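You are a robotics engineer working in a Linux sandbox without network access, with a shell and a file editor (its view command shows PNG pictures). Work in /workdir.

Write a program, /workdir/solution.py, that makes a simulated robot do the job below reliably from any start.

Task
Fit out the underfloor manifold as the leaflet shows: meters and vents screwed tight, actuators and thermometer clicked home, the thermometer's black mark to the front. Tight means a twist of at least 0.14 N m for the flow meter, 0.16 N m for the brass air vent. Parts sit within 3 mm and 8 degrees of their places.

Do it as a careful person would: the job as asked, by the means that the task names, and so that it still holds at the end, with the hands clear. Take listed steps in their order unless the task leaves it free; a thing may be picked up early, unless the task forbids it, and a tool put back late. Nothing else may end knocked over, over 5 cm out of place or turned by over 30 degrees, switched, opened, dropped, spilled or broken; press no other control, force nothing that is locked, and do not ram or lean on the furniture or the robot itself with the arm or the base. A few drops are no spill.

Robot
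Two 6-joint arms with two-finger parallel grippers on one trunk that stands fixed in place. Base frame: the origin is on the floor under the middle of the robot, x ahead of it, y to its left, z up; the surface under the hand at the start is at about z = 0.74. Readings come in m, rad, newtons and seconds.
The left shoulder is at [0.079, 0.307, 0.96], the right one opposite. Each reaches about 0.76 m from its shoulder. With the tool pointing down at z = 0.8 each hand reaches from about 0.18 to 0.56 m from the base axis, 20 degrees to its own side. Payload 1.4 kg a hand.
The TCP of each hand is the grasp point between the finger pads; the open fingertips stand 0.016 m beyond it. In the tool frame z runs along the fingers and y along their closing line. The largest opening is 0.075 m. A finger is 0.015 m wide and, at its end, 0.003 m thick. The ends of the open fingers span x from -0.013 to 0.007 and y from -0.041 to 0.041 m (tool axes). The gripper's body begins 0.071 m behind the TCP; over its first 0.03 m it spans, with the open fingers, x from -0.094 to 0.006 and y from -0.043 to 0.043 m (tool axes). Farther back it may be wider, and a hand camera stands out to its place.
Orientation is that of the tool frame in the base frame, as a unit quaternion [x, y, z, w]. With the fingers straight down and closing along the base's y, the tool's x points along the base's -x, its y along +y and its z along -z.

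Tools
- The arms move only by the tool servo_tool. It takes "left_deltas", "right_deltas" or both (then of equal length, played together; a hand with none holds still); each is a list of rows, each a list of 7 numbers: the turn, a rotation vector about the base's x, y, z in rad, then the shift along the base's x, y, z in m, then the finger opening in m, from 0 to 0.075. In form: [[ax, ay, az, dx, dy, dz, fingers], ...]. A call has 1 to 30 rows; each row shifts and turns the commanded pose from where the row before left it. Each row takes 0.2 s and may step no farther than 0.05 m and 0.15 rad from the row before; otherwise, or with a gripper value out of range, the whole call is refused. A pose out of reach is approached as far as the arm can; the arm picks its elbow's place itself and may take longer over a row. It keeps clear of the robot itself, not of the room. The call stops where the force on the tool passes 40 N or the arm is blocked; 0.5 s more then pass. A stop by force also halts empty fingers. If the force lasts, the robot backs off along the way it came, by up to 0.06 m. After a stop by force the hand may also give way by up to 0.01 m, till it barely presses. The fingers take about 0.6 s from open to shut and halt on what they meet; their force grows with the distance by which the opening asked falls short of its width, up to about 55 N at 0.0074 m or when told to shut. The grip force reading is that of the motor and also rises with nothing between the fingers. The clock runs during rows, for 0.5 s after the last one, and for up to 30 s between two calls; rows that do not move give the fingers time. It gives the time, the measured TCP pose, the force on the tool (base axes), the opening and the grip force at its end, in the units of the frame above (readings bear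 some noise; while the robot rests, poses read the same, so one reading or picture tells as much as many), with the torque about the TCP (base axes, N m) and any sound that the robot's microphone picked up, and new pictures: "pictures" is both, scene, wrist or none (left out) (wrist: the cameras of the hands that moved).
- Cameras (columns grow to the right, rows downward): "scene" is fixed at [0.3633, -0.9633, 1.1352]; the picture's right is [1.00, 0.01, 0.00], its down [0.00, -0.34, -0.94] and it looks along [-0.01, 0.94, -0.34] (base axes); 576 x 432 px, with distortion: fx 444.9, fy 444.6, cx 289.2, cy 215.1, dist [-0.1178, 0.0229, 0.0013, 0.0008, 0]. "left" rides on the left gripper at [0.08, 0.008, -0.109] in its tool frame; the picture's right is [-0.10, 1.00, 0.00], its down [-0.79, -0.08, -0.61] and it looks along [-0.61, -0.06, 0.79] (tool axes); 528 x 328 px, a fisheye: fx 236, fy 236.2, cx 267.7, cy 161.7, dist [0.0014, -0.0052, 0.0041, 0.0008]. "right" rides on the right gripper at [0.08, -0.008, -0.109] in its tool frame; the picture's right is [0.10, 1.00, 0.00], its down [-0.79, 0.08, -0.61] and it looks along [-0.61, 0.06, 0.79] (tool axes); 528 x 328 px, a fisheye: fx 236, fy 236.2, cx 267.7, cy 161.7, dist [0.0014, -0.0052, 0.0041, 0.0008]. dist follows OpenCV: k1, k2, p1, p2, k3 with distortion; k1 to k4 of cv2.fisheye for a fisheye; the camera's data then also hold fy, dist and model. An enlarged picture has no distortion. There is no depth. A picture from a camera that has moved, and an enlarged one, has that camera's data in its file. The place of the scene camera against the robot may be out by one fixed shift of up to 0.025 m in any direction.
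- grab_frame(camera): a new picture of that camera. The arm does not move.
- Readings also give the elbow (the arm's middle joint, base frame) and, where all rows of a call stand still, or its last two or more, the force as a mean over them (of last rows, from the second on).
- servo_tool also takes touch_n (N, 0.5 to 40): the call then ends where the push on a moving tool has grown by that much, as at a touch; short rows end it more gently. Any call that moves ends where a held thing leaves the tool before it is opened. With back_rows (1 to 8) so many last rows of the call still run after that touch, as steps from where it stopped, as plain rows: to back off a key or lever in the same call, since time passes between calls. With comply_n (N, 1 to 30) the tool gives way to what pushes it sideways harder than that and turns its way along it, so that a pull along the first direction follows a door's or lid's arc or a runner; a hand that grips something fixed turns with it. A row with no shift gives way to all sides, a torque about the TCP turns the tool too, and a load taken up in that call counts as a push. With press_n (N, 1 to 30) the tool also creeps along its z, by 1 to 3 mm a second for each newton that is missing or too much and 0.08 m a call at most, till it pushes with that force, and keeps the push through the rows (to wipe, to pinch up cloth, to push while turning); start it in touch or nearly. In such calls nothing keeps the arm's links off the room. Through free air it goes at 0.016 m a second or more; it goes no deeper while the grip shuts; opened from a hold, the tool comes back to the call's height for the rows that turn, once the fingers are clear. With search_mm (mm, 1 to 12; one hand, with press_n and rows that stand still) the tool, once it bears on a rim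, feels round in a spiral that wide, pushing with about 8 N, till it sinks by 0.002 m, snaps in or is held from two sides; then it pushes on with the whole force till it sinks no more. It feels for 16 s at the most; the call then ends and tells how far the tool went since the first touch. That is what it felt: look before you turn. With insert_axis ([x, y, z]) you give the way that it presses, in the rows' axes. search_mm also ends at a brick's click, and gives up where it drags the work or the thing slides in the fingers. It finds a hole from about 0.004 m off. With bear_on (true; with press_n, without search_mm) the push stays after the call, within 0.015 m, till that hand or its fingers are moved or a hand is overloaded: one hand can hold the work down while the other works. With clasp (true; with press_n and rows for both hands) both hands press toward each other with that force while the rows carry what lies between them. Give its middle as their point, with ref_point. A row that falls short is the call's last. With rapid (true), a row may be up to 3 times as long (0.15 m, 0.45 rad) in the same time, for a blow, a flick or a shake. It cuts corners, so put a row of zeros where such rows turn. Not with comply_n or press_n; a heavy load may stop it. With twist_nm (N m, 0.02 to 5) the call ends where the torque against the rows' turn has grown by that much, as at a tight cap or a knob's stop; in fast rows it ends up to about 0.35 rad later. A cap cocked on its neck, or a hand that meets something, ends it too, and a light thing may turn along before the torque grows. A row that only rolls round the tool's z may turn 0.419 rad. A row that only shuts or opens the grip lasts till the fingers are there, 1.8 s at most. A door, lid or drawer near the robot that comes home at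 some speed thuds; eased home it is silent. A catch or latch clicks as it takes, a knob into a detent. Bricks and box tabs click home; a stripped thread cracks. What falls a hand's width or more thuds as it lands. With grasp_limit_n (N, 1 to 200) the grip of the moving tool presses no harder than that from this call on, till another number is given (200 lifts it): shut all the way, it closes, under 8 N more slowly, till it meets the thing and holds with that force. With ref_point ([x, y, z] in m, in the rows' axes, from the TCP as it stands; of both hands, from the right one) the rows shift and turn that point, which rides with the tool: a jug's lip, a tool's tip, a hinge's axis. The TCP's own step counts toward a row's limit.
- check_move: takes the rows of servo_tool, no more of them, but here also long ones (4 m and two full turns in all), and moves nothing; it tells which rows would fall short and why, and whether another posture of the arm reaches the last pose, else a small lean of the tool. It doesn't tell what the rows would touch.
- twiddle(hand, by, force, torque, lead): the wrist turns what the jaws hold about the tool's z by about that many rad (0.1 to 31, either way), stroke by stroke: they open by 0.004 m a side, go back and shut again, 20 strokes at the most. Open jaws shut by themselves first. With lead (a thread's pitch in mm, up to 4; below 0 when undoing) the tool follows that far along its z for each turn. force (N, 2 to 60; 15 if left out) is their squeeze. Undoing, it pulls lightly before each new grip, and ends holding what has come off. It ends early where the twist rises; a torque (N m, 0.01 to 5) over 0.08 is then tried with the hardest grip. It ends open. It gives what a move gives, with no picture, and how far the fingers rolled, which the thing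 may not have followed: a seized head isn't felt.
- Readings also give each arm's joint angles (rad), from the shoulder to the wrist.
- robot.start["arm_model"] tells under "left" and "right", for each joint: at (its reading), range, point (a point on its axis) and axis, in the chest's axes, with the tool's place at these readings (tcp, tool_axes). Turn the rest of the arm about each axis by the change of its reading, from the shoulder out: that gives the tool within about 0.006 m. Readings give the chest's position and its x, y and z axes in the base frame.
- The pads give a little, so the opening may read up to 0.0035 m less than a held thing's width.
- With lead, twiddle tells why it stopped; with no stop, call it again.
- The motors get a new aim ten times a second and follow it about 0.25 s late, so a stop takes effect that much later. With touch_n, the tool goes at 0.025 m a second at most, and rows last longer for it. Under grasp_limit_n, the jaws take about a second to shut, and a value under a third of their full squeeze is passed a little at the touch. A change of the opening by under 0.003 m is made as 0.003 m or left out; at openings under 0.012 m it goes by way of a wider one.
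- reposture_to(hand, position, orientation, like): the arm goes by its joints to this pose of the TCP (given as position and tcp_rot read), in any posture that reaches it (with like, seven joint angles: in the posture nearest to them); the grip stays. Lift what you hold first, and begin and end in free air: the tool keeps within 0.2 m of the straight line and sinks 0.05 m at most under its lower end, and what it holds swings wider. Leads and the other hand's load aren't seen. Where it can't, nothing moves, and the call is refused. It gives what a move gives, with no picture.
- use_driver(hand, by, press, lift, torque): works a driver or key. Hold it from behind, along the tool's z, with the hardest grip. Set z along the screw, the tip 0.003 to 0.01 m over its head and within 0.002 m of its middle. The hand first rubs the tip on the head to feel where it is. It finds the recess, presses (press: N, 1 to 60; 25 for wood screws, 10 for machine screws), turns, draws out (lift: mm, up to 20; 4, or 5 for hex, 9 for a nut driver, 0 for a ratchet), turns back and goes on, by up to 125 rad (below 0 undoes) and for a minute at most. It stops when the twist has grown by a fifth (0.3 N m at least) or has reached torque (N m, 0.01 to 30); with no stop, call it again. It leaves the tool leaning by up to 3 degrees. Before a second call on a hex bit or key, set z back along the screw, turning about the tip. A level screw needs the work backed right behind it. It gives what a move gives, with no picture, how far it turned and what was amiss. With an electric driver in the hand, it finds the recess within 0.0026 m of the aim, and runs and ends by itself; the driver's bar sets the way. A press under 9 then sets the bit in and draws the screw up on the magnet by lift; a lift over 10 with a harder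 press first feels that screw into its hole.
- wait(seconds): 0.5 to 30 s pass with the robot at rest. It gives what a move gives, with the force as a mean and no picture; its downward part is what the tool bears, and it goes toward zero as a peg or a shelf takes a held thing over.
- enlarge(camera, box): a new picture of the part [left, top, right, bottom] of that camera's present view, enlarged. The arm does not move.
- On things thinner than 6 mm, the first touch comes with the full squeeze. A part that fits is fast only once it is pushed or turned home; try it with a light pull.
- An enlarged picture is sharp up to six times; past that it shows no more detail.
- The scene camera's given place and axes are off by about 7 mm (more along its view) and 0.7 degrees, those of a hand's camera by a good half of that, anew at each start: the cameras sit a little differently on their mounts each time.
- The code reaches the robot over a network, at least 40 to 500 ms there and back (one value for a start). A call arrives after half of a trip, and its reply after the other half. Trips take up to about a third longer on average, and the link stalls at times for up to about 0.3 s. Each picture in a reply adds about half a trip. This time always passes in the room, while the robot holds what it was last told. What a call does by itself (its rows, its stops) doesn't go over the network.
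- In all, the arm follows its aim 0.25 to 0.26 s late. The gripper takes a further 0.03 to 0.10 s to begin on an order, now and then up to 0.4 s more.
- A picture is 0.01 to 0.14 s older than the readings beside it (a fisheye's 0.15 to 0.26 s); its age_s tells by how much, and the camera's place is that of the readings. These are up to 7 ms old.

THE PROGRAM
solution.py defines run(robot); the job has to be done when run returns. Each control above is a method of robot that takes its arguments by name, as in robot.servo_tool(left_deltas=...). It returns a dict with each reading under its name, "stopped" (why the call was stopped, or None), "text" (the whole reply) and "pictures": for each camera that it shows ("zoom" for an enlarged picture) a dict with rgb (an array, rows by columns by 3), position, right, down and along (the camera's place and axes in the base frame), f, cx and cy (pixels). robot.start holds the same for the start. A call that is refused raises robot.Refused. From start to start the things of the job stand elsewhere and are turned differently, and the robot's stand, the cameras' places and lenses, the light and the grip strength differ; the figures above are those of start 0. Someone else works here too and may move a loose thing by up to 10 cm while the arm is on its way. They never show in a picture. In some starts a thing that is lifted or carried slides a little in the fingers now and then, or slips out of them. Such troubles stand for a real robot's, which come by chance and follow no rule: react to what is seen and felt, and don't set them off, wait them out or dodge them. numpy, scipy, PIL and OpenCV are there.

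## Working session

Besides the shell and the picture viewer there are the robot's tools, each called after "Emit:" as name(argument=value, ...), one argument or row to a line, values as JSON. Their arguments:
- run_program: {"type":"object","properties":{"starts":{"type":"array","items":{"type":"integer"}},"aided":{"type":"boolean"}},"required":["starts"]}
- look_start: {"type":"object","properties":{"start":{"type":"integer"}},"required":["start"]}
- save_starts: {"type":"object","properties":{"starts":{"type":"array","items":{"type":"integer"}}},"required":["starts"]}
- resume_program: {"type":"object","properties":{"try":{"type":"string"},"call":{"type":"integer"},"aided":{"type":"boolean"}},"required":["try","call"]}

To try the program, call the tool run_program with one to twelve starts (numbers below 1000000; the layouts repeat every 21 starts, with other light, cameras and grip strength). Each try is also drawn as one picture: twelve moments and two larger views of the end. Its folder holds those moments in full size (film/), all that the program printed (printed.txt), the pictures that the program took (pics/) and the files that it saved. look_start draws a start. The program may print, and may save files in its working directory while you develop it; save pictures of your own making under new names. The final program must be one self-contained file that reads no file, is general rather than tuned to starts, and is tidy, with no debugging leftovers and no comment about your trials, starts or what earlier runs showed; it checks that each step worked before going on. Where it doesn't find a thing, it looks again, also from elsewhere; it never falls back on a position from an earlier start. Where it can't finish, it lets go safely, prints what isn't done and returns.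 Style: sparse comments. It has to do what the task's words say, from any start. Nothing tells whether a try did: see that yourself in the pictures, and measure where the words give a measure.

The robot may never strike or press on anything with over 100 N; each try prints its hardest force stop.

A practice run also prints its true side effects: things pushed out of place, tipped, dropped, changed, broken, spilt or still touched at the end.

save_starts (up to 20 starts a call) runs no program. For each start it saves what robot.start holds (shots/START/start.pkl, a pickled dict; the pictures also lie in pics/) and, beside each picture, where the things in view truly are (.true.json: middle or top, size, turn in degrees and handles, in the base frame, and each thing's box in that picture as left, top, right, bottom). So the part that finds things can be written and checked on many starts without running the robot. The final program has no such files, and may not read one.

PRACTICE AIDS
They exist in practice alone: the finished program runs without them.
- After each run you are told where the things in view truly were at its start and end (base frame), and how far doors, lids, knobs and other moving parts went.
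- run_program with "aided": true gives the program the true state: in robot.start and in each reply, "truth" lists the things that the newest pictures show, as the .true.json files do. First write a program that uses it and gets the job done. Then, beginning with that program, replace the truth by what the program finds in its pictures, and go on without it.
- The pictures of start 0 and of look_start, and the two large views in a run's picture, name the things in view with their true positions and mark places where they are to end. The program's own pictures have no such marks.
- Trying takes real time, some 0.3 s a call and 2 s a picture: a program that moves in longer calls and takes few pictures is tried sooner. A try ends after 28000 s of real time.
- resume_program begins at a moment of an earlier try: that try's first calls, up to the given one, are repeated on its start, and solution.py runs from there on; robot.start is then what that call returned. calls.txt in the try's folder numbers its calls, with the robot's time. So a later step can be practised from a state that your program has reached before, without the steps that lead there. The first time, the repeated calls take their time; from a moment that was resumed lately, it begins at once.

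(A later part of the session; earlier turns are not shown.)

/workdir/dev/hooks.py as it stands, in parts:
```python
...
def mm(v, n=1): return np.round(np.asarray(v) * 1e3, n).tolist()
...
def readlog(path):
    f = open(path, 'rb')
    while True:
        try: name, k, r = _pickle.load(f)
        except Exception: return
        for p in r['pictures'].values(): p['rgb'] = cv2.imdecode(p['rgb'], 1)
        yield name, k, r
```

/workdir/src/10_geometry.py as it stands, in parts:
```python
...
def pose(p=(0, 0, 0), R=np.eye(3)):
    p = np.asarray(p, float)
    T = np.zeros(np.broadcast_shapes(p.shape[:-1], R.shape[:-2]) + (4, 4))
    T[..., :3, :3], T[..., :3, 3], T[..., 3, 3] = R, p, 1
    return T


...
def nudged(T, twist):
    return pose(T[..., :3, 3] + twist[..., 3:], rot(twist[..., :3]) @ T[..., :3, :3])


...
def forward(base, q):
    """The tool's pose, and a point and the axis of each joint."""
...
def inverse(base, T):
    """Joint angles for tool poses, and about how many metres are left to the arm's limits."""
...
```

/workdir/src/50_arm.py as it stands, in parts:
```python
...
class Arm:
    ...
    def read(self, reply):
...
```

```bash
cd /workdir && cat dev/e2.py dev/hooks.py dev/tail.py dev/ld.py dev/mk.sh dev/mont.py; ls runs shots; cut -c1-200 runs/008_start6/dev.txt | head -70
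```

```text
def run(robot):
    L=Lab(robot);a=L.arms['left'];L.tour(a)
    jobs=[(L.of(METER)[0],.018,(LOOPS[0],48,110),(5,),'meter'),(L.of(METER)[2],.018,(LOOPS[1],48,110),(25,),'meter')] if L.cal.manifold[0,3]<.43 else [(L.of(VENT)[0],.035,(146.1,-48,85),(35,),'vent'),(L.of(METER)[0],.05,(LOOPS[0],48,110),(25,),'meter')]
    for part,h,seat,leans,nm in jobs:
        seat=np.array(seat)*MM;S=carry(L.cal.manifold,seat);w=.014 if h>.04 else 2*part.shape.radius
        y0,y1,lean=L.plan(a,seat,h-.005,leans,part,w+.008)
        L.pick(a,part,heading(part.pose[:3,1]),lean,h)
        L.align(a,seat,y1,lean,h);L.put(a,seat,4);L.truth(nm,S)
        G=lambda y,dz:L.grasp_pose(a,pose(carry(L.cal.manifold,seat)+Z*dz),y,lean,h)
        n=int((y1-y0)/.14)+1;dz=-.003
        for i in range(14):
            if i:
                a.set_gap(w+.007);a.held=None;a.follow([G(y,dz) for y in np.linspace(y0,y1,n+1)[1:]]);a.settle(G(y1,dz),.8*MM,2);a.set_gap(0);a.held=part;L.st(a,'shut',seat)
            off=twist_between(G(y1,dz),a.goal);drop=.0018*(y1-y0)/2/np.pi
            ok=a.follow([nudged(G(y1+(y0-y1)*t,dz-drop*t),off*(0,0,0,1,1,1)) for t in np.linspace(0,1,n+1)[1:]],twist_nm=.2);dz-=drop;L.st(a,'turned',seat);L.truth(nm,S)
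            if not ok: break
        L.see(a,seat)
        for i in range(12):
            a.follow([swung(a.goal,-.04*Z,S)]);L.st(a,'more',seat)
            if i%4==3: L.truth(nm,S)
        a.set_gap(w+.012);a.held=None;L.st(a,'open');L.scene(S+Z*.03)
        a.follow([a.aloft(a.goal,a.goal[2,3]+z) for z in (.015,.03,.045,.06)]);L.truth(nm,S);part.pose=pose(S-.006*Z)


# ================================================================ DEV HOOKS
import pickle as _pickle, os as _os, time as _time, traceback as _tb
np.set_printoptions(precision=4, suppress=True, linewidth=200)
_N = [0]
DBG = dict(dir='dbg', calls=0, save=True)
def dlog(*a):
    with open(DBG.get('log', 'dev.txt'), 'a') as f: print('[%d]' % DBG['calls'], *a, file=f)
def mm(v, n=1): return np.round(np.asarray(v) * 1e3, n).tolist()
def dg(v, n=1): return np.round(np.asarray(v) / DEG, n).tolist()
def overlay(body, picture, others=(), k=1):
    im = np.ascontiguousarray(picture.rgb).copy()
    im[picture.blind > 0] = im[picture.blind > 0] * 0.8 + np.array([0, 0, 50])
    im = cv2.resize(im, None, fx=k, fy=k, interpolation=cv2.INTER_CUBIC)
    pts, _, _ = seen_edges(body, picture, others)
    t = edge_terms(body, picture, others, picture.soft)
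    if t:
        w = (t[2] * np.exp(-0.5 * t[1] ** 2)).max(1)
        for u, wi in zip(picture.project(pts), w):
            cv2.circle(im, tuple(np.round((u * k + (k - 1) / 2) * 16).astype(int)), 16, (0, 255, 0) if wi > .3 else (255, 0, 255), -1, cv2.LINE_AA, 4)
    return im
_search = search
def search(body, pictures, others, spread, **k):
    r = _search(body, pictures, others, spread, **k)
    if DBG['save']:
        _N[0] += 1
        _os.makedirs(DBG['dir'], exist_ok=True)
        d = twist_between(body.pose, r.pose)
        dlog('   fit#%d %s s=%.2f n=%d u=%.0f d=%s %s' % (_N[0], body.shape.name, r.score, r.count, r.surprise, mm(d[3:]), dg(d[:3])))
        im = overlay(Body(body.shape, r.pose), pictures[-1], [o for o in others if o is not body])
        cv2.imwrite('%s/%04d.jpg' % (DBG['dir'], _N[0]), im[..., ::-1], [cv2.IMWRITE_JPEG_QUALITY, 88])
    return r
_KNOWN = ('time_s', 'left_', 'right_', 'chest', 'left joints', 'right joints', 'stops so far', 'stopped')
class _Rec:
    def __init__(s, robot):
        s._r = robot; s.start = robot.start; s.Refused = robot.Refused
        s._f = open('log.pkl', 'wb'); s._put('start', {}, robot.start)
    def _put(s, name, k, r):
        r = dict(r); r['pictures'] = {c: dict(p, rgb=cv2.imencode('.png', p['rgb'], [cv2.IMWRITE_PNG_COMPRESSION, 1])[1]) for c, p in r.get('pictures', {}).items()}
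        _pickle.dump((name, k, r), s._f); s._f.flush()
    def __getattr__(s, name):
        def call(**k):
            r = getattr(s._r, name)(**k); DBG['calls'] += 1; s._put(name, k, r)
            if name not in ('enlarge', 'grab_frame'):
                extra = [l for l in r['text'].split('\n') if l and not l.startswith(_KNOWN)]
                if extra or r.get('stopped'): dlog('   !', name, 'stopped=%s' % r.get('stopped'), extra)
            return r
        return call
def readlog(path):
    f = open(path, 'rb')
    while True:
        try: name, k, r = _pickle.load(f)
        except Exception: return
        for p in r['pictures'].values(): p['rgb'] = cv2.imdecode(p['rgb'], 1)
        yield name, k, r
_run = run
def run(robot):
    t = _time.time()
    try: _run(_Rec(robot))
    except Exception: dlog(_tb.format_exc()); print(_tb.format_exc()[-600:])
    dlog('real time', _time.time() - t, 'cpu', _time.process_time())
import resource;resource.setrlimit(resource.RLIMIT_DATA,(2500<<20,2500<<20))
import glob,sys
sys.path.insert(0,'/workdir/dev')
from mont import mont
for _f in sorted(glob.glob('/workdir/src/*.py'))+['/workdir/dev/hooks.py']: exec(compile(open(_f).read(),_f,'exec'))
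DBG['save']=False;DBG['log']='/dev/stdout'
import pickle,time,json
#!/bin/bash
cd /workdir; cat src/*.py dev/hooks.py "$@" dev/tail.py > solution.py; python -m py_compile solution.py && wc -l solution.py
import sys,glob
from PIL import Image, ImageDraw
def mont(files,out,cols=3,scale=1.0):
    ims=[Image.open(f) if isinstance(f,str) else Image.fromarray(f) for f in files]
    ims=[i.convert('RGB').resize((int(i.width*scale),int(i.height*scale)),Image.LANCZOS) for i in ims]
    rows=[ims[i:i+cols] for i in range(0,len(ims),cols)]
    W=Image.new('RGB',(max(sum(i.width for i in r) for r in rows),sum(max(i.height for i in r) for r in rows)))
    y=0;k=0
    for r in rows:
        x=0
        for i in r:
            W.paste(i,(x,y))
            if isinstance(files[k],str): ImageDraw.Draw(W).text((x+2,y+2),files[k].split('/')[-1],fill=(255,255,0))
            x+=i.width;k+=1
        y+=max(i.height for i in r)
    W.save(out)
if __name__=='__main__':
    mont(sys.argv[3:],'/workdir/pics/m.png',int(sys.argv[1]),float(sys.argv[2]))
runs:
002_start4
003_start4
004_start0
005_start0
006_start17
006_start8
007_start18
008_start18
008_start6

shots:
0
1
10
11
12
13
14
15
16
17
18
19
2
3
4
5
6
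7
8
9
[0] travel 0.84 8 20.0
[4]    fit#1 fingertips s=0.81 n=172 u=1 d=[-1.8, -2.1, 2.6] [-0.1, -0.2, -0.2]
[5]    fit#2 manifold s=0.66 n=391 u=0 d=[5.8, 7.3, -3.8] [0.9, -0.6, 1.7]
[5] travel 0.84 7 20.0
[8]    fit#3 manifold s=0.68 n=465 u=1 d=[-1.1, -2.4, 1.7] [-0.3, -0.9, -0.2]
[8] travel 0.84 12 20.0
[11]    fit#4 manifold s=0.65 n=393 u=1 d=[-0.8, -1.0, 0.8] [-0.4, 0.1, 0.1]
[11] 35 ....#####################################....
[11] travel 0.84 11 15.2
[14]    fit#5 air vent s=0.74 n=153 u=2 d=[-9.9, -1.9, 0.7] [0.2, -0.0, -0.1]
[20] picked t=26.3 lag [-1.5, -0.2, -1.6] [0.1, 0.3, -0.5] F [0.02, 0.57, 0.58] T [0.0, 0.06, -0.01] gap 30.4 54.1 q6 4.7
[21] room 0.017309941705103804
[21] travel 0.88 16 16.8
[22]    ! servo_tool stopped=None ['left hand out of reach, approached as far as the arm can: row 15 (row 15: the arm would meet the other arm; short by 0.036 m and 0.052 rad)', 'the left forearm lean
[22] Traceback (most recent call last):
  File "solution.py", line 1075, in run
    try: _run(_Rec(robot))
         ~~~~^^^^^^^^^^^^^
  File "solution.py", line 1057, in run
    L.align(a,seat,y1,lean,h);L.put(a,seat,4);L.truth(nm,S)
    ~~~~~~~^^^^^^^^^^^^^^^^^^
  File "solution.py", line 1024, in align
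    self.travel(arm,shifted(T,Z*.02));self.see(arm,seat)
    ~~~~~~~~~~~^^^^^^^^^^^^^^^^^^^^^^
  File "solution.py", line 994, in travel
    dlog('travel',z,len(path),mm(c.min()));assert arm.follow(path)
                                                  ~~~~~~~~~~^^^^^^
AssertionError

[22] real time 35.8623104095459 cpu 3.591587226
```

```bash
cd /workdir && python3 -c "
import pickle,numpy as np
np.set_printoptions(precision=4,suppress=True)
s=pickle.load(open('shots/0/start.pkl','rb'))
print(s.keys())
for h in ('left','right'):
    m=s['arm_model'][h]
    for k,v in m.items():
        if isinstance(v,list) and isinstance(v[0],dict):
            for j in v: print(j)
        else: print(k,v)
"; tail -5 runs/008_start6/calls.txt | cut -c1-400; tail -20 runs/008_start6/printed.txt | cut -c1-300
```

```text
dict_keys(['stopped', 'text', 'time_s', 'left_position', 'left_tcp_rot', 'left_contact_force', 'left_torque', 'left_finger_gap', 'left_finger_force', 'left_joint angles', 'left_elbow', 'right_position', 'right_tcp_rot', 'right_contact_force', 'right_torque', 'right_finger_gap', 'right_finger_force', 'right_joint angles', 'right_elbow', 'chest position', 'chest axes', 'pictures', 'arm_model'])
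at [-0.34732, 0.10158, 0.0, 1.70205, 1.346, 1.57848, -0.33772]
range [[-2.58309, 3.01942], [-1.53589, 2.05949], [0.0, 0.0], [0.03491, 3.05433], [-1.53589, 1.53589], [0.03491, 3.10669], [-2.05949, 2.05949]]
point [[0.06, 0.3, -0.0409], [0.0788, 0.3068, 0.0], [0.0788, 0.3068, 0.0], [0.104, 0.3159, 0.2626], [0.3412, 0.4018, 0.2645], [0.3777, 0.415, 0.1902], [0.3402, 0.4018, 0.1552]]
axis [[0.0, 0.0, -1.0], [-0.3404, 0.9403, 0.0], [0.0, 0.0, 0.0], [-0.3404, 0.9403, 0.0], [-0.3404, 0.9403, 0.0], [0.9402, 0.3404, -0.0081], [0.0102, -0.0045, 0.9999]]
slides [False, False, False, False, False, False, False]
tcp [0.2949, 0.4019, 0.0247]
tool_axes [[-0.9999, -0.0097, 0.0102], [-0.0097, 0.9999, 0.0046], [-0.0102, 0.0045, -0.9999]]
at [0.1768, 0.09844, 0.0, 1.57725, 1.45979, 1.56539, 0.16808]
range [[-2.58309, 3.01942], [-1.53589, 2.05949], [0.0, 0.0], [0.03491, 3.05433], [-1.53589, 1.53589], [0.03491, 3.10669], [-2.05949, 2.05949]]
point [[0.06, -0.3, -0.0409], [0.0797, -0.2965, 0.0], [0.0797, -0.2965, 0.0], [0.1052, -0.2919, 0.2627], [0.3513, -0.248, 0.2967], [0.3906, -0.241, 0.223], [0.3519, -0.2477, 0.1874]]
axis [[0.0, 0.0, 1.0], [-0.1758, 0.9844, 0.0], [0.0, 0.0, 0.0], [-0.1758, 0.9844, 0.0], [-0.1758, 0.9844, 0.0], [-0.9844, -0.1758, -0.006], [0.005, 0.0063, -1.0]]
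slides [False, False, False, False, False, False, False]
tcp [0.3086, -0.2472, 0.0562]
tool_axes [[-1.0, -0.0086, -0.0051], [-0.0087, 0.9999, 0.0063], [0.005, 0.0063, -1.0]]
18 23.8 s servo_tool
19 24.9 s servo_tool
20 26.3 s servo_tool
21 28.1 s servo_tool
22 32.0 s servo_tool
Traceback (most recent call last):
  File "solution.py", line 1075, in run
    try: _run(_Rec(robot))
         ~~~~^^^^^^^^^^^^^
  File "solution.py", line 1057, in run
    L.align(a,seat,y1,lean,h);L.put(a,seat,4);L.truth(nm,S)
    ~~~~~~~^^^^^^^^^^^^^^^^^^
  File "solution.py", line 1024, in align
    self.travel(arm,shifted(T,Z*.02));self.see(arm,seat)
    ~~~~~~~~~~~^^^^^^^^^^^^^^^^^^^^^^
  File "solution.py", line 994, in travel
    dlog('travel',z,len(path),mm(c.min()));assert arm.follow(path)
                                                  ~~~~~~~~~~^^^^^^
AssertionError
```

View /workdir/start0/pics/000_scene.png

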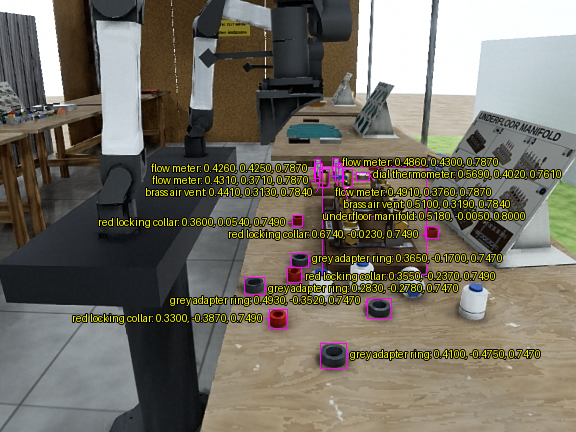

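```bash
cd /workdir && grep -h '!' runs/008_start6/dev.txt | cut -c1-700; grep -h 'out of reach' runs/008_start18/dev.txt | cut -c1-900; cat > /tmp/a.py <<'E'
exec(open('/workdir/dev/ld.py').read())
for i,(n,k,r) in enumerate(readlog('runs/008_start18/log.pkl')):
    if 237<=i<=240:
        print(i,n,np.round(k.get('left_deltas',[0]),3).tolist(),r['left_joint angles'],r['left_position'])
for i,(n,k,r) in enumerate(readlog('runs/008_start6/log.pkl')):
    if i==22: print(r['text'])
E
timeout 300 python3 /tmp/a.py
```

```text
[22]    ! servo_tool stopped=None ['left hand out of reach, approached as far as the arm can: row 15 (row 15: the arm would meet the other arm; short by 0.036 m and 0.052 rad)', 'the left forearm leant on something, up to 4 N']
[239]    ! servo_tool stopped=None ['left hand out of reach, approached as far as the arm can: row 1 (row 1: joint 4 at its end (1 is at the shoulder); short by 0.016 m and 0.0 rad)']
237 servo_tool [[0.0, 0.0, 0.0, 0.0, 0.0, 0.0, 0.035], [0.0, 0.0, 0.0, 0.0, 0.0, 0.0, 0.035]] [0.454, 1.002, 0.0, 0.787, 1.529, 1.117, -1.892] [0.4629, 0.0636, 0.8676]Traceback (most recent call last):
  File "/tmp/a.py", line 4, in <module>
    print(i,n,np.round(k.get('left_deltas',[0]),3).tolist(),r['left_joint angles'],r['left_position'])
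                                                            ~^^^^^^^^^^^^^^^^^^^^^
KeyError: 'left_joint angles'
```

View /workdir/runs/008_start6/film.png

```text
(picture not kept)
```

```bash
cd /workdir && ls shots/0 shots/0/pics && python3 dev/mont.py 4 0.75 $(for i in $(seq 0 19); do ls shots/$i/pics/*right.png; done)
```

```text
shots/0:
pics
start.pkl

shots/0/pics:
000_left.json
000_left.png
000_left.true.json
000_right.json
000_right.png
000_right.true.json
000_scene.json
000_scene.png
000_scene.true.json
```

View /workdir/pics/m.png

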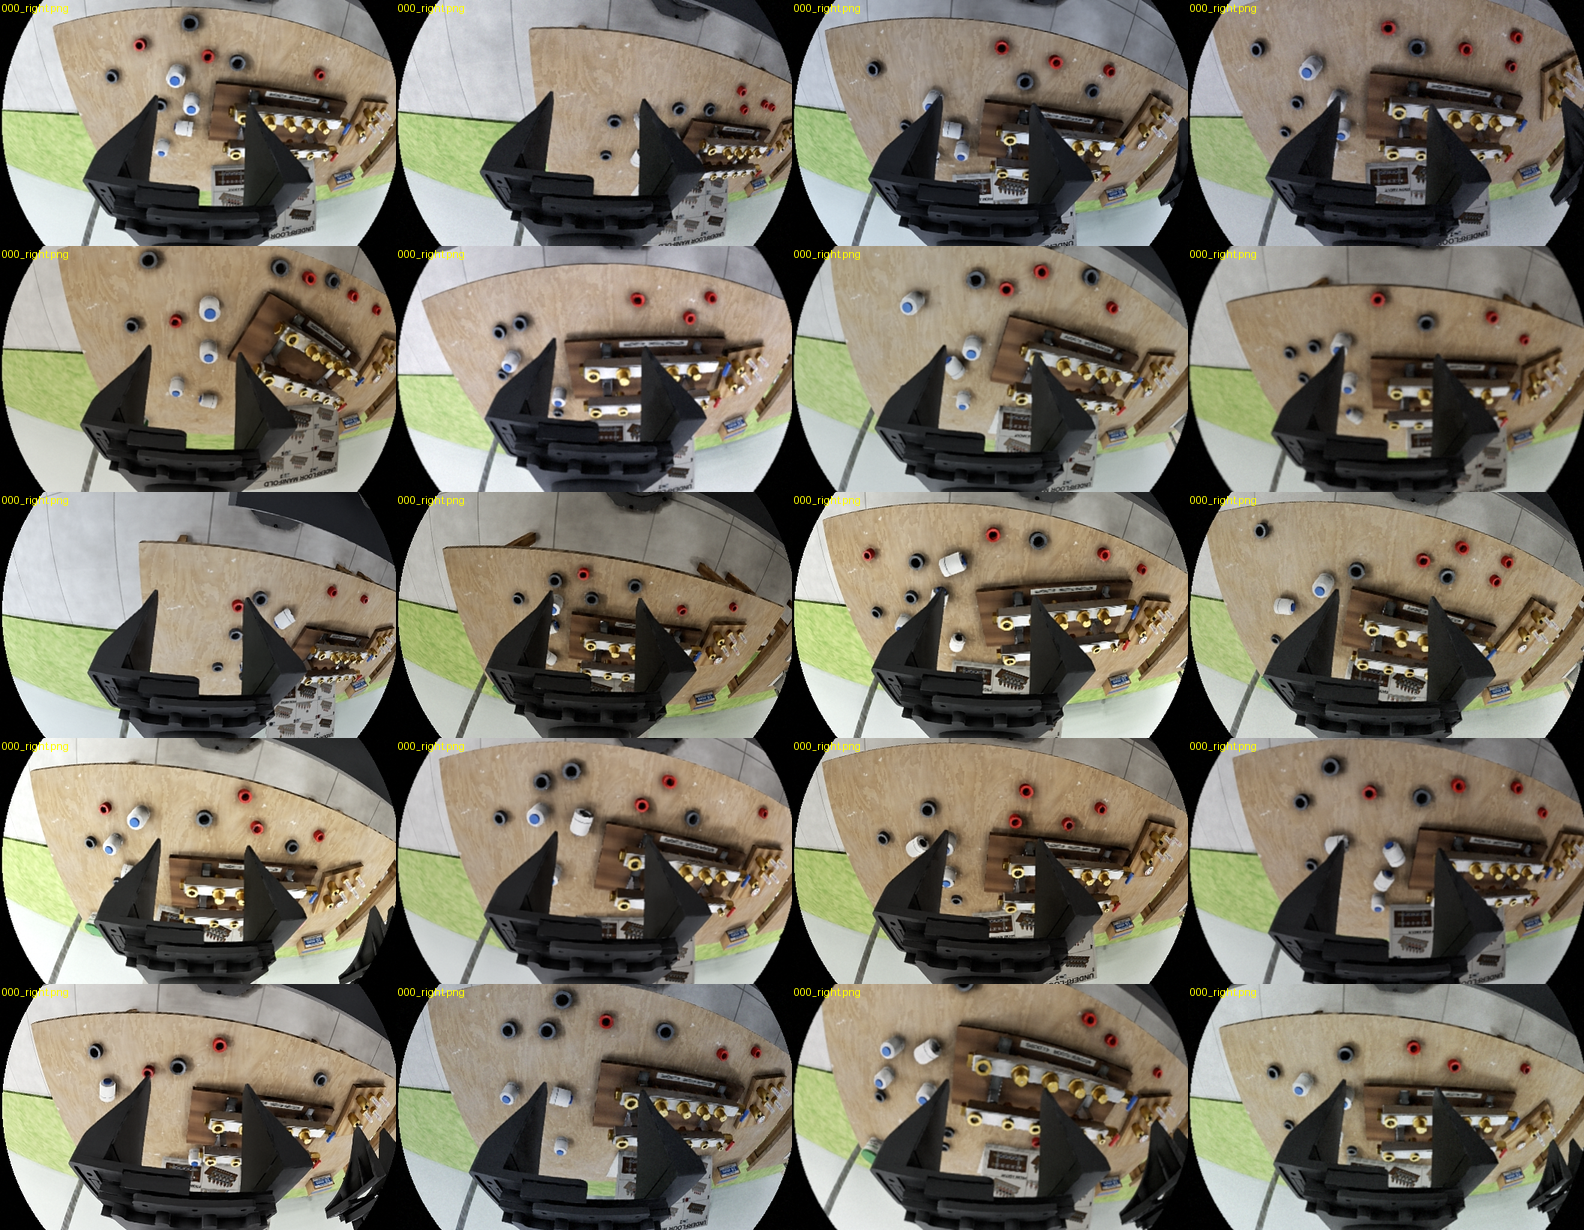

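```bash
cd /workdir && grep -v 'fit#' runs/008_start18/dev.txt | grep -E 'turned|more|TRUTH|open' | sed -e 's/gap.*q6/q6/' -e 's/, /,/g' | cut -c1-170 | sed -n '8,28p;44,80p'
```

```text
[66] turned t=96.6 lag [0.7,-1.3,-1.3] [0.1,0.2,1.4] F [2.1,-1.2,0.1] T [-0.17,-0.09,0.08] q6 106.0 part [1.9,2.7,-7.2] [-0.1,-0.6]
[67] TRUTH [[0.461,0.111,0.876],-163.0,0,[0.843,0.909]] [([0.417,0.025,0.8],-87.0)]
[73] turned t=112.9 lag [0.0,0.0,0.0] [0.0,0.0,0.0] F [-1.3,0.9,0.8] T [0.06,0.12,-0.3] q6 85.3 part [1.7,2.7,-8.4] [-0.0,-0.5]
[74] TRUTH [[0.461,0.111,0.875],-1.0,0,[0.842,0.908]] [([0.417,0.026,0.8],-87.0)]
[77] more t=114.8 lag [-0.0,0.3,0.3] [0.1,-0.1,2.8] F [2.7,-1.7,-0.5] T [0.04,0.09,-0.04] q6 84.8 part [1.8,2.4,-6.8] [-0.2,-0.1]
[78] more t=115.6 lag [-0.6,-0.5,0.3] [0.2,-0.0,4.7] F [3.4,-1.7,2.9] T [0.06,0.22,0.28] q6 85.1 part [1.1,1.6,-6.9] [-0.1,-0.2]
[79] more t=116.4 lag [-0.7,-0.4,0.3] [0.2,-0.2,5.0] F [2.5,-2.0,4.4] T [0.05,0.16,0.27] q6 87.0 part [1.1,1.6,-6.9] [-0.3,-0.1]
[80] more t=117.1 lag [-0.6,-0.3,0.2] [0.1,-0.3,5.1] F [3.3,-2.2,3.2] T [0.07,0.24,0.26] q6 89.2 part [1.2,1.6,-7.0] [-0.4,-0.0]
[81] TRUTH [[0.461,0.111,0.875],-5.0,0,[0.842,0.908]] [([0.417,0.026,0.8],-87.0)]
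[82] more t=118.2 lag [-0.5,0.2,0.1] [0.2,-0.0,5.2] F [-1.1,-0.4,0.5] T [0.05,0.09,0.28] q6 91.5 part [0.9,1.3,-7.2] [-0.1,-0.1]
[83] more t=119.0 lag [-0.6,-0.0,0.3] [0.1,-0.2,5.7] F [1.6,-2.8,3.5] T [0.05,0.07,0.33] q6 93.3 part [0.8,1.0,-7.0] [-0.3,0.1]
[84] more t=119.8 lag [-0.7,-0.2,0.4] [-0.0,-0.3,5.8] F [3.2,-2.9,2.7] T [0.09,0.12,0.38] q6 95.4 part [0.6,0.7,-7.0] [-0.4,0.2]
[85] more t=120.5 lag [-1.0,-0.5,0.3] [-0.1,-0.3,5.6] F [3.6,-2.8,2.5] T [0.1,0.2,0.43] q6 97.9 part [0.3,0.4,-7.0] [-0.4,0.3]
[86] TRUTH [[0.461,0.111,0.875],-7.0,0,[0.842,0.908]] [([0.417,0.026,0.8],-87.0)]
[87] more t=121.4 lag [-0.8,-0.2,0.3] [-0.0,-0.2,6.4] F [1.9,-2.1,2.7] T [0.05,0.08,0.49] q6 99.4 part [0.3,0.6,-7.0] [-0.3,0.3]
[88] more t=122.2 lag [-0.8,-0.3,0.3] [-0.0,-0.1,6.6] F [1.6,-1.8,2.6] T [0.03,0.03,0.53] q6 101.6 part [0.2,0.6,-7.1] [-0.2,0.3]
[89] more t=122.9 lag [-1.4,-0.6,0.2] [-0.1,-0.1,6.2] F [2.2,-1.7,3.2] T [0.07,0.09,0.47] q6 104.2 part [-0.4,0.2,-7.3] [-0.2,0.4]
[90] more t=123.7 lag [-1.2,-0.5,0.2] [-0.2,-0.1,5.8] F [2.2,-2.7,3.4] T [0.06,0.11,0.4] q6 106.9 part [-0.3,0.4,-7.2] [-0.1,0.4]
[91] TRUTH [[0.461,0.111,0.875],-7.0,0,[0.842,0.908]] [([0.417,0.026,0.8],-87.0)]
[92] open t=125.4 lag [-0.6,-1.3,0.8] [-0.2,0.2,3.7] F [-1.82,0.49,-0.39] T [-0.03,-0.01,0.01] q6 109.1
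[95] TRUTH [[0.461,0.111,0.875],-7.0,0,[0.842,0.908]] [([0.417,0.026,0.8],-87.0)]
[176] turned t=236.3 lag [-2.6,-0.3,2.7] [1.3,1.2,3.3] F [-5.5,-0.2,-0.4] T [0.08,-0.29,0.05] q6 85.9 part [0.1,-0.8,-3.1] [1.1,-1.7]
[177] TRUTH [[0.464,0.056,0.877],19.0,0,[0.844,0.91]] [([0.417,0.026,0.8],-87.0)]
[183] turned t=246.8 lag [-1.9,1.2,1.0] [1.6,1.2,3.3] F [-7.7,0.9,-0.5] T [-0.14,-0.65,0.06] q6 86.1 part [1.0,1.0,-5.1] [1.0,-2.1]
[184] TRUTH [[0.464,0.056,0.877],-53.0,0,[0.844,0.91]] [([0.417,0.026,0.8],-87.0)]
[190] turned t=257.1 lag [-2.1,0.9,2.4] [1.1,1.4,3.6] F [-4.1,1.3,-0.7] T [0.08,-0.04,0.08] q6 85.8 part [0.6,0.5,-4.8] [1.2,-1.6]
[191] TRUTH [[0.464,0.056,0.877],-125.0,0,[0.844,0.91]] [([0.417,0.026,0.8],-87.0)]
[197] turned t=267.6 lag [-1.7,1.3,2.0] [1.5,1.2,3.2] F [-5.6,1.3,-1.7] T [0.07,-0.21,0.03] q6 86.2 part [0.7,0.9,-5.6] [0.9,-1.9]
[198] TRUTH [[0.464,0.056,0.876],163.0,0,[0.843,0.909]] [([0.417,0.026,0.8],-87.0)]
[204] turned t=278.0 lag [-1.3,1.1,2.1] [1.8,1.4,3.7] F [-4.4,0.6,-0.7] T [0.08,-0.21,0.0] q6 85.6 part [1.1,1.0,-6.3] [1.1,-2.2]
[205] TRUTH [[0.464,0.056,0.876],91.0,0,[0.843,0.909]] [([0.417,0.026,0.8],-87.0)]
[211] turned t=288.2 lag [-1.7,1.0,3.0] [1.3,1.4,3.1] F [-5.4,0.1,-0.4] T [0.1,-0.24,0.02] q6 86.3 part [0.3,0.5,-6.4] [1.2,-1.8]
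[212] TRUTH [[0.464,0.056,0.876],19.0,0,[0.843,0.909]] [([0.417,0.026,0.8],-87.0)]
[218] turned t=298.6 lag [-1.9,-0.1,2.9] [0.9,1.4,3.4] F [-5.9,1.0,-0.3] T [0.05,-0.39,0.05] q6 86.0 part [0.4,0.1,-6.4] [1.2,-1.3]
[219] TRUTH [[0.464,0.056,0.875],-54.0,0,[0.842,0.908]] [([0.417,0.026,0.8],-87.0)]
[222] more t=300.8 lag [-1.9,-0.2,3.0] [0.9,1.4,2.9] F [-6.0,1.4,-1.2] T [-0.09,-0.39,0.02] q6 89.1 part [0.3,-0.0,-6.4] [0.6,-0.1]
[223] more t=301.6 lag [-1.9,-0.2,3.1] [1.0,1.6,2.6] F [-8.2,2.0,-0.2] T [-0.17,-0.59,0.04] q6 91.9 part [0.5,-0.1,-6.3] [0.8,-0.2]
[224] more t=302.3 lag [-2.3,-0.0,3.4] [0.9,1.3,3.4] F [-4.6,0.1,0.1] T [0.04,-0.08,0.04] q6 93.6 part [0.4,-0.1,-5.9] [0.6,0.0]
[225] more t=303.1 lag [-2.2,-0.1,3.4] [1.0,1.5,3.1] F [-5.1,2.2,0.2] T [-0.07,-0.41,0.02] q6 96.5 part [0.4,-0.6,-5.9] [0.8,0.0]
[226] TRUTH [[0.464,0.056,0.875],-62.0,0,[0.842,0.908]] [([0.417,0.026,0.8],-87.0)]
[227] more t=304.0 lag [-2.6,-0.3,3.6] [1.0,1.4,3.3] F [-6.3,1.0,-1.0] T [-0.07,-0.25,0.04] q6 98.8 part [0.1,-1.2,-5.6] [0.8,0.1]
[228] more t=304.7 lag [-2.8,0.1,3.4] [1.1,1.5,3.6] F [-5.2,1.7,0.1] T [-0.03,-0.07,0.03] q6 100.9 part [-0.1,-1.1,-5.7] [0.9,0.2]
[229] more t=305.5 lag [-3.0,0.1,3.2] [1.2,1.4,5.5] F [-4.0,1.2,-0.5] T [-0.03,-0.06,0.03] q6 101.3 part [-0.2,-1.2,-5.8] [0.9,0.2]
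[230] more t=306.3 lag [-3.2,0.4,3.1] [0.8,1.0,6.1] F [3.2,-1.0,4.1] T [0.08,0.01,0.04] q6 103.2 part [-0.3,-1.1,-5.7] [0.5,0.6]
[231] TRUTH [[0.464,0.056,0.875],-68.0,0,[0.842,0.908]] [([0.417,0.026,0.8],-87.0)]
[232] more t=307.2 lag [-3.1,0.1,2.7] [0.9,0.9,7.9] F [4.0,-1.1,5.3] T [0.06,0.04,0.03] q6 103.6 part [-0.4,-1.4,-5.9] [0.4,0.7]
[233] more t=307.9 lag [-3.6,0.1,2.0] [0.4,0.3,8.5] F [5.2,-2.2,3.9] T [0.17,0.27,0.02] q6 105.4 part [-1.1,-1.6,-6.3] [-0.1,1.2]
[234] more t=308.7 lag [-3.1,-0.0,1.5] [0.5,0.2,10.5] F [5.5,-2.0,3.7] T [0.13,0.25,0.03] q6 105.6 part [-1.1,-1.6,-6.3] [-0.2,1.2]
[235] more t=309.5 lag [-3.5,-1.0,1.1] [0.4,-0.1,10.9] F [5.8,-2.4,5.3] T [0.24,0.34,0.05] q6 107.2 part [-1.7,-1.6,-6.3] [-0.3,1.3]
[236] TRUTH [[0.464,0.056,0.875],-71.0,0,[0.842,0.908]] [([0.417,0.026,0.8],-87.0)]
[237] open t=310.8 lag [-4.7,1.2,-1.6] [0.6,-0.2,9.9] F [2.54,-1.17,1.16] T [0.02,0.0,-0.01] q6 108.4
[240] TRUTH [[0.464,0.056,0.875],-71.0,0,[0.842,0.908]] [([0.417,0.026,0.8],-87.0)]
```

```bash
cd /workdir
cat > /tmp/a.py <<'E'
exec(open('/workdir/dev/ld.py').read())
import matplotlib
E
python3 /tmp/a.py; cat > /tmp/a.py <<'E'
exec(open('/workdir/dev/ld.py').read())
base=np.array([.06,.3,.96])
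def Q(r):
    a=r['left_joint angles'];return np.array([-a[0],a[1],a[3],a[4],a[5]-np.pi/2,-a[6]])
for run_,N in (('008_start18',36),('008_start6',21),('007_start18',30)):
  print(run_)
  for i,(n,k,r) in enumerate(readlog('runs/%s/log.pkl'%run_)):
    if i>N: break
    if n=='start':
        q=Q(r);aim=pose(r['left_position'],forward(base,q)[0][:3,:3]);qa=inverse(base,aim)[0];qr=qa
    if n=='servo_tool':
        pre=qa
        for row in k['left_deltas']:
            aim=nudged(aim,np.array(row[:6]))
        q=Q(r);rd=pose(r['left_position'],forward(base,q)[0][:3,:3]);qa=inverse(base,aim)[0];q2=inverse(base,rd)[0]
        f=lambda v:' '.join('%5.0f'%x for x in np.clip(v*1e3,-999,999))
        print('%3d'%i,'dcmd',f(qa-pre),'| dq',f(q2-qr),'| lag',f(qa-q2),'|',mm(rd[:3,3]-aim[:3,3]));qr=q2
E
timeout 300 python3 /tmp/a.py
```

```text
008_start18
  1 dcmd    84  -352   300  -309   -54   690 | dq    84  -348   295  -291   -49   671 | lag    -0    -4     5   -18    -5    19 | [-2.8, 1.4, -0.3]
  6 dcmd  -387   288   -75   -66   389  -999 | dq  -386   282   -68   -74   365  -999 | lag    -1     2    -2   -10    19   -30 | [-4.2, 1.3, -0.5]
 10 dcmd   195  -133   213   -15  -526   999 | dq   193  -128   208   -18  -496   999 | lag     1    -4     2    -8   -11    23 | [-1.1, 1.7, -0.3]
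 14 dcmd   999   316   -65  -132   155  -557 | dq   999   313   -68  -123   136  -521 | lag     0    -0     6   -16     8   -13 | [-1.3, -1.5, 1.5]
 18 dcmd     3   139    26  -169     8    -5 | dq     3   130    33  -170     7   -13 | lag     0     9    -1   -15     8    -6 | [-2.0, -2.3, 2.8]
 19 dcmd     0    46    23   -69    -0     0 | dq    -0    50    18   -68    -0     2 | lag     1     4     4   -16     8    -7 | [-0.8, -1.8, 2.5]
 20 dcmd    -1     3     3   -12     6    -5 | dq     1     2     6   -17     2    -1 | lag    -1     5     0   -11    12   -11 | [-0.9, -1.8, 1.9]
 21 dcmd    -0     1    -2     1     4    -5 | dq    -2     3    -2    -1     9    -7 | lag     1     4     0    -9     8    -9 | [-0.7, -1.8, 1.4]
 22 dcmd     0     0     0     0     0     0 | dq    -2    -0     1    -1     2    -2 | lag     3     4    -1    -9     6    -7 | [-0.8, -2.1, 1.3]
 23 dcmd    -0   -89   -52   140    -0    -0 | dq     0   -82   -45   113    -0    -2 | lag     2    -3    -7    18     6    -6 | [1.7, -0.6, -2.7]
 24 dcmd  -838   243  -721   593    80  -999 | dq  -834   234  -721   596    75  -999 | lag    -2     6    -7    15    11   -30 | [0.6, -1.7, 1.1]
 28 dcmd    -1    22    19   -27    10    -1 | dq    -2    26     6     1    12   -18 | lag    -0     2     7   -13     9   -13 | [-2.0, -0.8, 2.8]
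 29 dcmd     0     4    13   -23     3     2 | dq    -0     7    17   -24     3    -0 | lag    -0    -1     3   -12     9   -12 | [-3.0, -0.6, 0.7]
 30 dcmd     0    -1     1    -6     1     2 | dq     0     0     1    -9     2    -2 | lag    -0    -3     3    -9     8    -7 | [-2.1, -0.6, -0.1]
 31 dcmd     1    -1     0     1    -1     4 | dq     1     0    -2     1     0     1 | lag     0    -4     6    -9     7    -4 | [-1.6, -0.8, -0.2]
 32 dcmd     1    -2     2    -0    -1     3 | dq     0     0    -0     0     0     1 | lag     1    -6     8    -9     6    -2 | [-1.1, -1.1, -0.4]
 35 dcmd    -1     1    -1     3    -1    -1 | dq    -1    -2     6    -2    -0    -1 | lag     1    -3     1    -4     5    -2 | [-1.7, -0.8, -1.0]
 36 dcmd     0     1    -2    -0    -1    -1 | dq     0     0     0     0     0     0 | lag     1    -2    -1    -5     4    -2 | [-2.1, -0.5, -0.9]
008_start6
  1 dcmd  -708  -145   241  -460   -72  -425 | dq  -709  -142   237  -446   -60  -409 | lag     1    -3     4   -14   -12   -16 | [-2.0, 2.5, -0.4]
  6 dcmd  -452   150    58  -138   426  -999 | dq  -449   138    67  -143   396  -999 | lag    -2     9    -5    -9    18   -31 | [-4.6, 1.1, 0.4]
  9 dcmd   260   -70   142   -13  -501   999 | dq   256   -64   137   -17  -467   999 | lag     2     3    -1    -5   -16    26 | [-1.6, 1.7, 0.5]
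 12 dcmd   652     1   468  -872    82  -566 | dq   655     5   464  -864    60  -522 | lag    -1    -1     3   -13     6   -19 | [-1.7, -0.6, -0.9]
 15 dcmd     5    60    95  -155     3     1 | dq     4    50   102  -150     1    -5 | lag    -0     9    -4   -18     8   -12 | [-3.6, -2.2, -0.2]
 16 dcmd     0    79    29  -108    -0     0 | dq    -1    83    28  -115     1    -3 | lag     1     5    -2   -12     8    -9 | [-2.1, -2.1, -0.3]
 17 dcmd     1     4    -2    -9     6    -7 | dq     4     8    -0   -13    -1    -0 | lag    -2     2    -4    -7    14   -16 | [-2.4, -1.9, -1.3]
 18 dcmd    -2    -2    -2     2     7    -7 | dq    -2     1    -5     1    10    -4 | lag    -3    -1    -1    -6    11   -19 | [-1.8, -0.6, -1.2]
 19 dcmd    -3    -3     2     1    -1    -4 | dq    -5     1     1    -2     4    -7 | lag    -1    -4    -0    -3     6   -17 | [-1.4, -0.5, -1.7]
 20 dcmd     0     0     0     0     0     0 | dq     1    -1     3    -5     2    -6 | lag    -2    -3    -3     1     5   -11 | [-1.5, -0.2, -1.6]
 21 dcmd    -0  -148   -66   213    -0    -0 | dq    -3  -148   -62   202    -1    -1 | lag     0    -4    -8    12     5   -10 | [-0.6, -0.8, -2.2]
007_start18
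  1 dcmd    84  -352   300  -309   -54   690 | dq    78  -344   290  -285   -38   657 | lag     6    -8    10   -24   -16    33 | [-3.3, 1.1, -0.2]
  6 dcmd  -387   282   -84   -52   390  -999 | dq  -379   268   -69   -92   352  -999 | lag    -2     6    -6    16    22   -43 | [-0.6, -1.9, 0.4]
 10 dcmd   197  -134   218   -20  -528   999 | dq   192  -128   211   -19  -494   999 | lag     2    -0     1    16   -12    33 | [2.6, -1.6, 0.2]
 14 dcmd   999   392  -166   -21   168  -564 | dq   999   390  -172    23   149  -524 | lag     1     2     6   -28     7    -7 | [-3.4, -2.9, 3.2]
 18 dcmd     1   147    16  -167     7    -3 | dq     0   150    13  -175     7    -5 | lag     2    -1     9   -20     6    -5 | [-0.7, -2.0, 2.1]
 19 dcmd    -2    44    22   -66     0     0 | dq     0    37    28   -74    -2     0 | lag    -0     5     3   -12     8    -6 | [-0.2, -1.3, 2.6]
 20 dcmd    -0     4     2    -9     5    -4 | dq     1     8    -2    -6    -0    -1 | lag    -2     1     7   -14    13    -9 | [0.0, -1.3, 2.0]
 21 dcmd     0    -2     4    -4     5    -4 | dq    -3    -3    15   -15     9    -3 | lag     2     1    -5    -3     9    -9 | [-1.3, -2.6, -0.1]
 22 dcmd     1     0    -8     7    -0    -1 | dq     2     2    -8     4    -0    -0 | lag     2    -0    -5    -0     8   -10 | [-1.0, -2.2, -0.8]
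 23 dcmd     0     0     0     0     0     0 | dq    -1     2    -9     4    -0    -1 | lag     3    -2     5    -5     8    -9 | [1.2, -1.5, 0.2]
 24 dcmd  -839   304  -999   726   -12  -659 | dq  -657     9  -812   794    -4  -533 | lag  -179   293  -213   -73     1  -135 | [-29.4, 89.8, 74.1]
 28 dcmd  -105   429  -554   129    -7  -104 | dq  -135   202   -76  -120    -3  -132 | lag  -149   520  -691   176    -3  -108 | [-30.5, 91.7, 75.5]
 29 dcmd   -24    39     0   -39    -0   -26 | dq   -33    76   -63    -5     0   -30 | lag  -140   483  -628   142    -4  -104 | [-31.6, 91.6, 75.6]
 30 dcmd    -5     9     0   -14     1    -9 | dq    -7     9    -2   -16    -0   -14 | lag  -138   482  -625   144    -3   -99 | [-31.7, 91.2, 76.1]Traceback (most recent call last):
  File "/tmp/a.py", line 2, in <module>
    import matplotlib
ModuleNotFoundError: No module named 'matplotlib'
```

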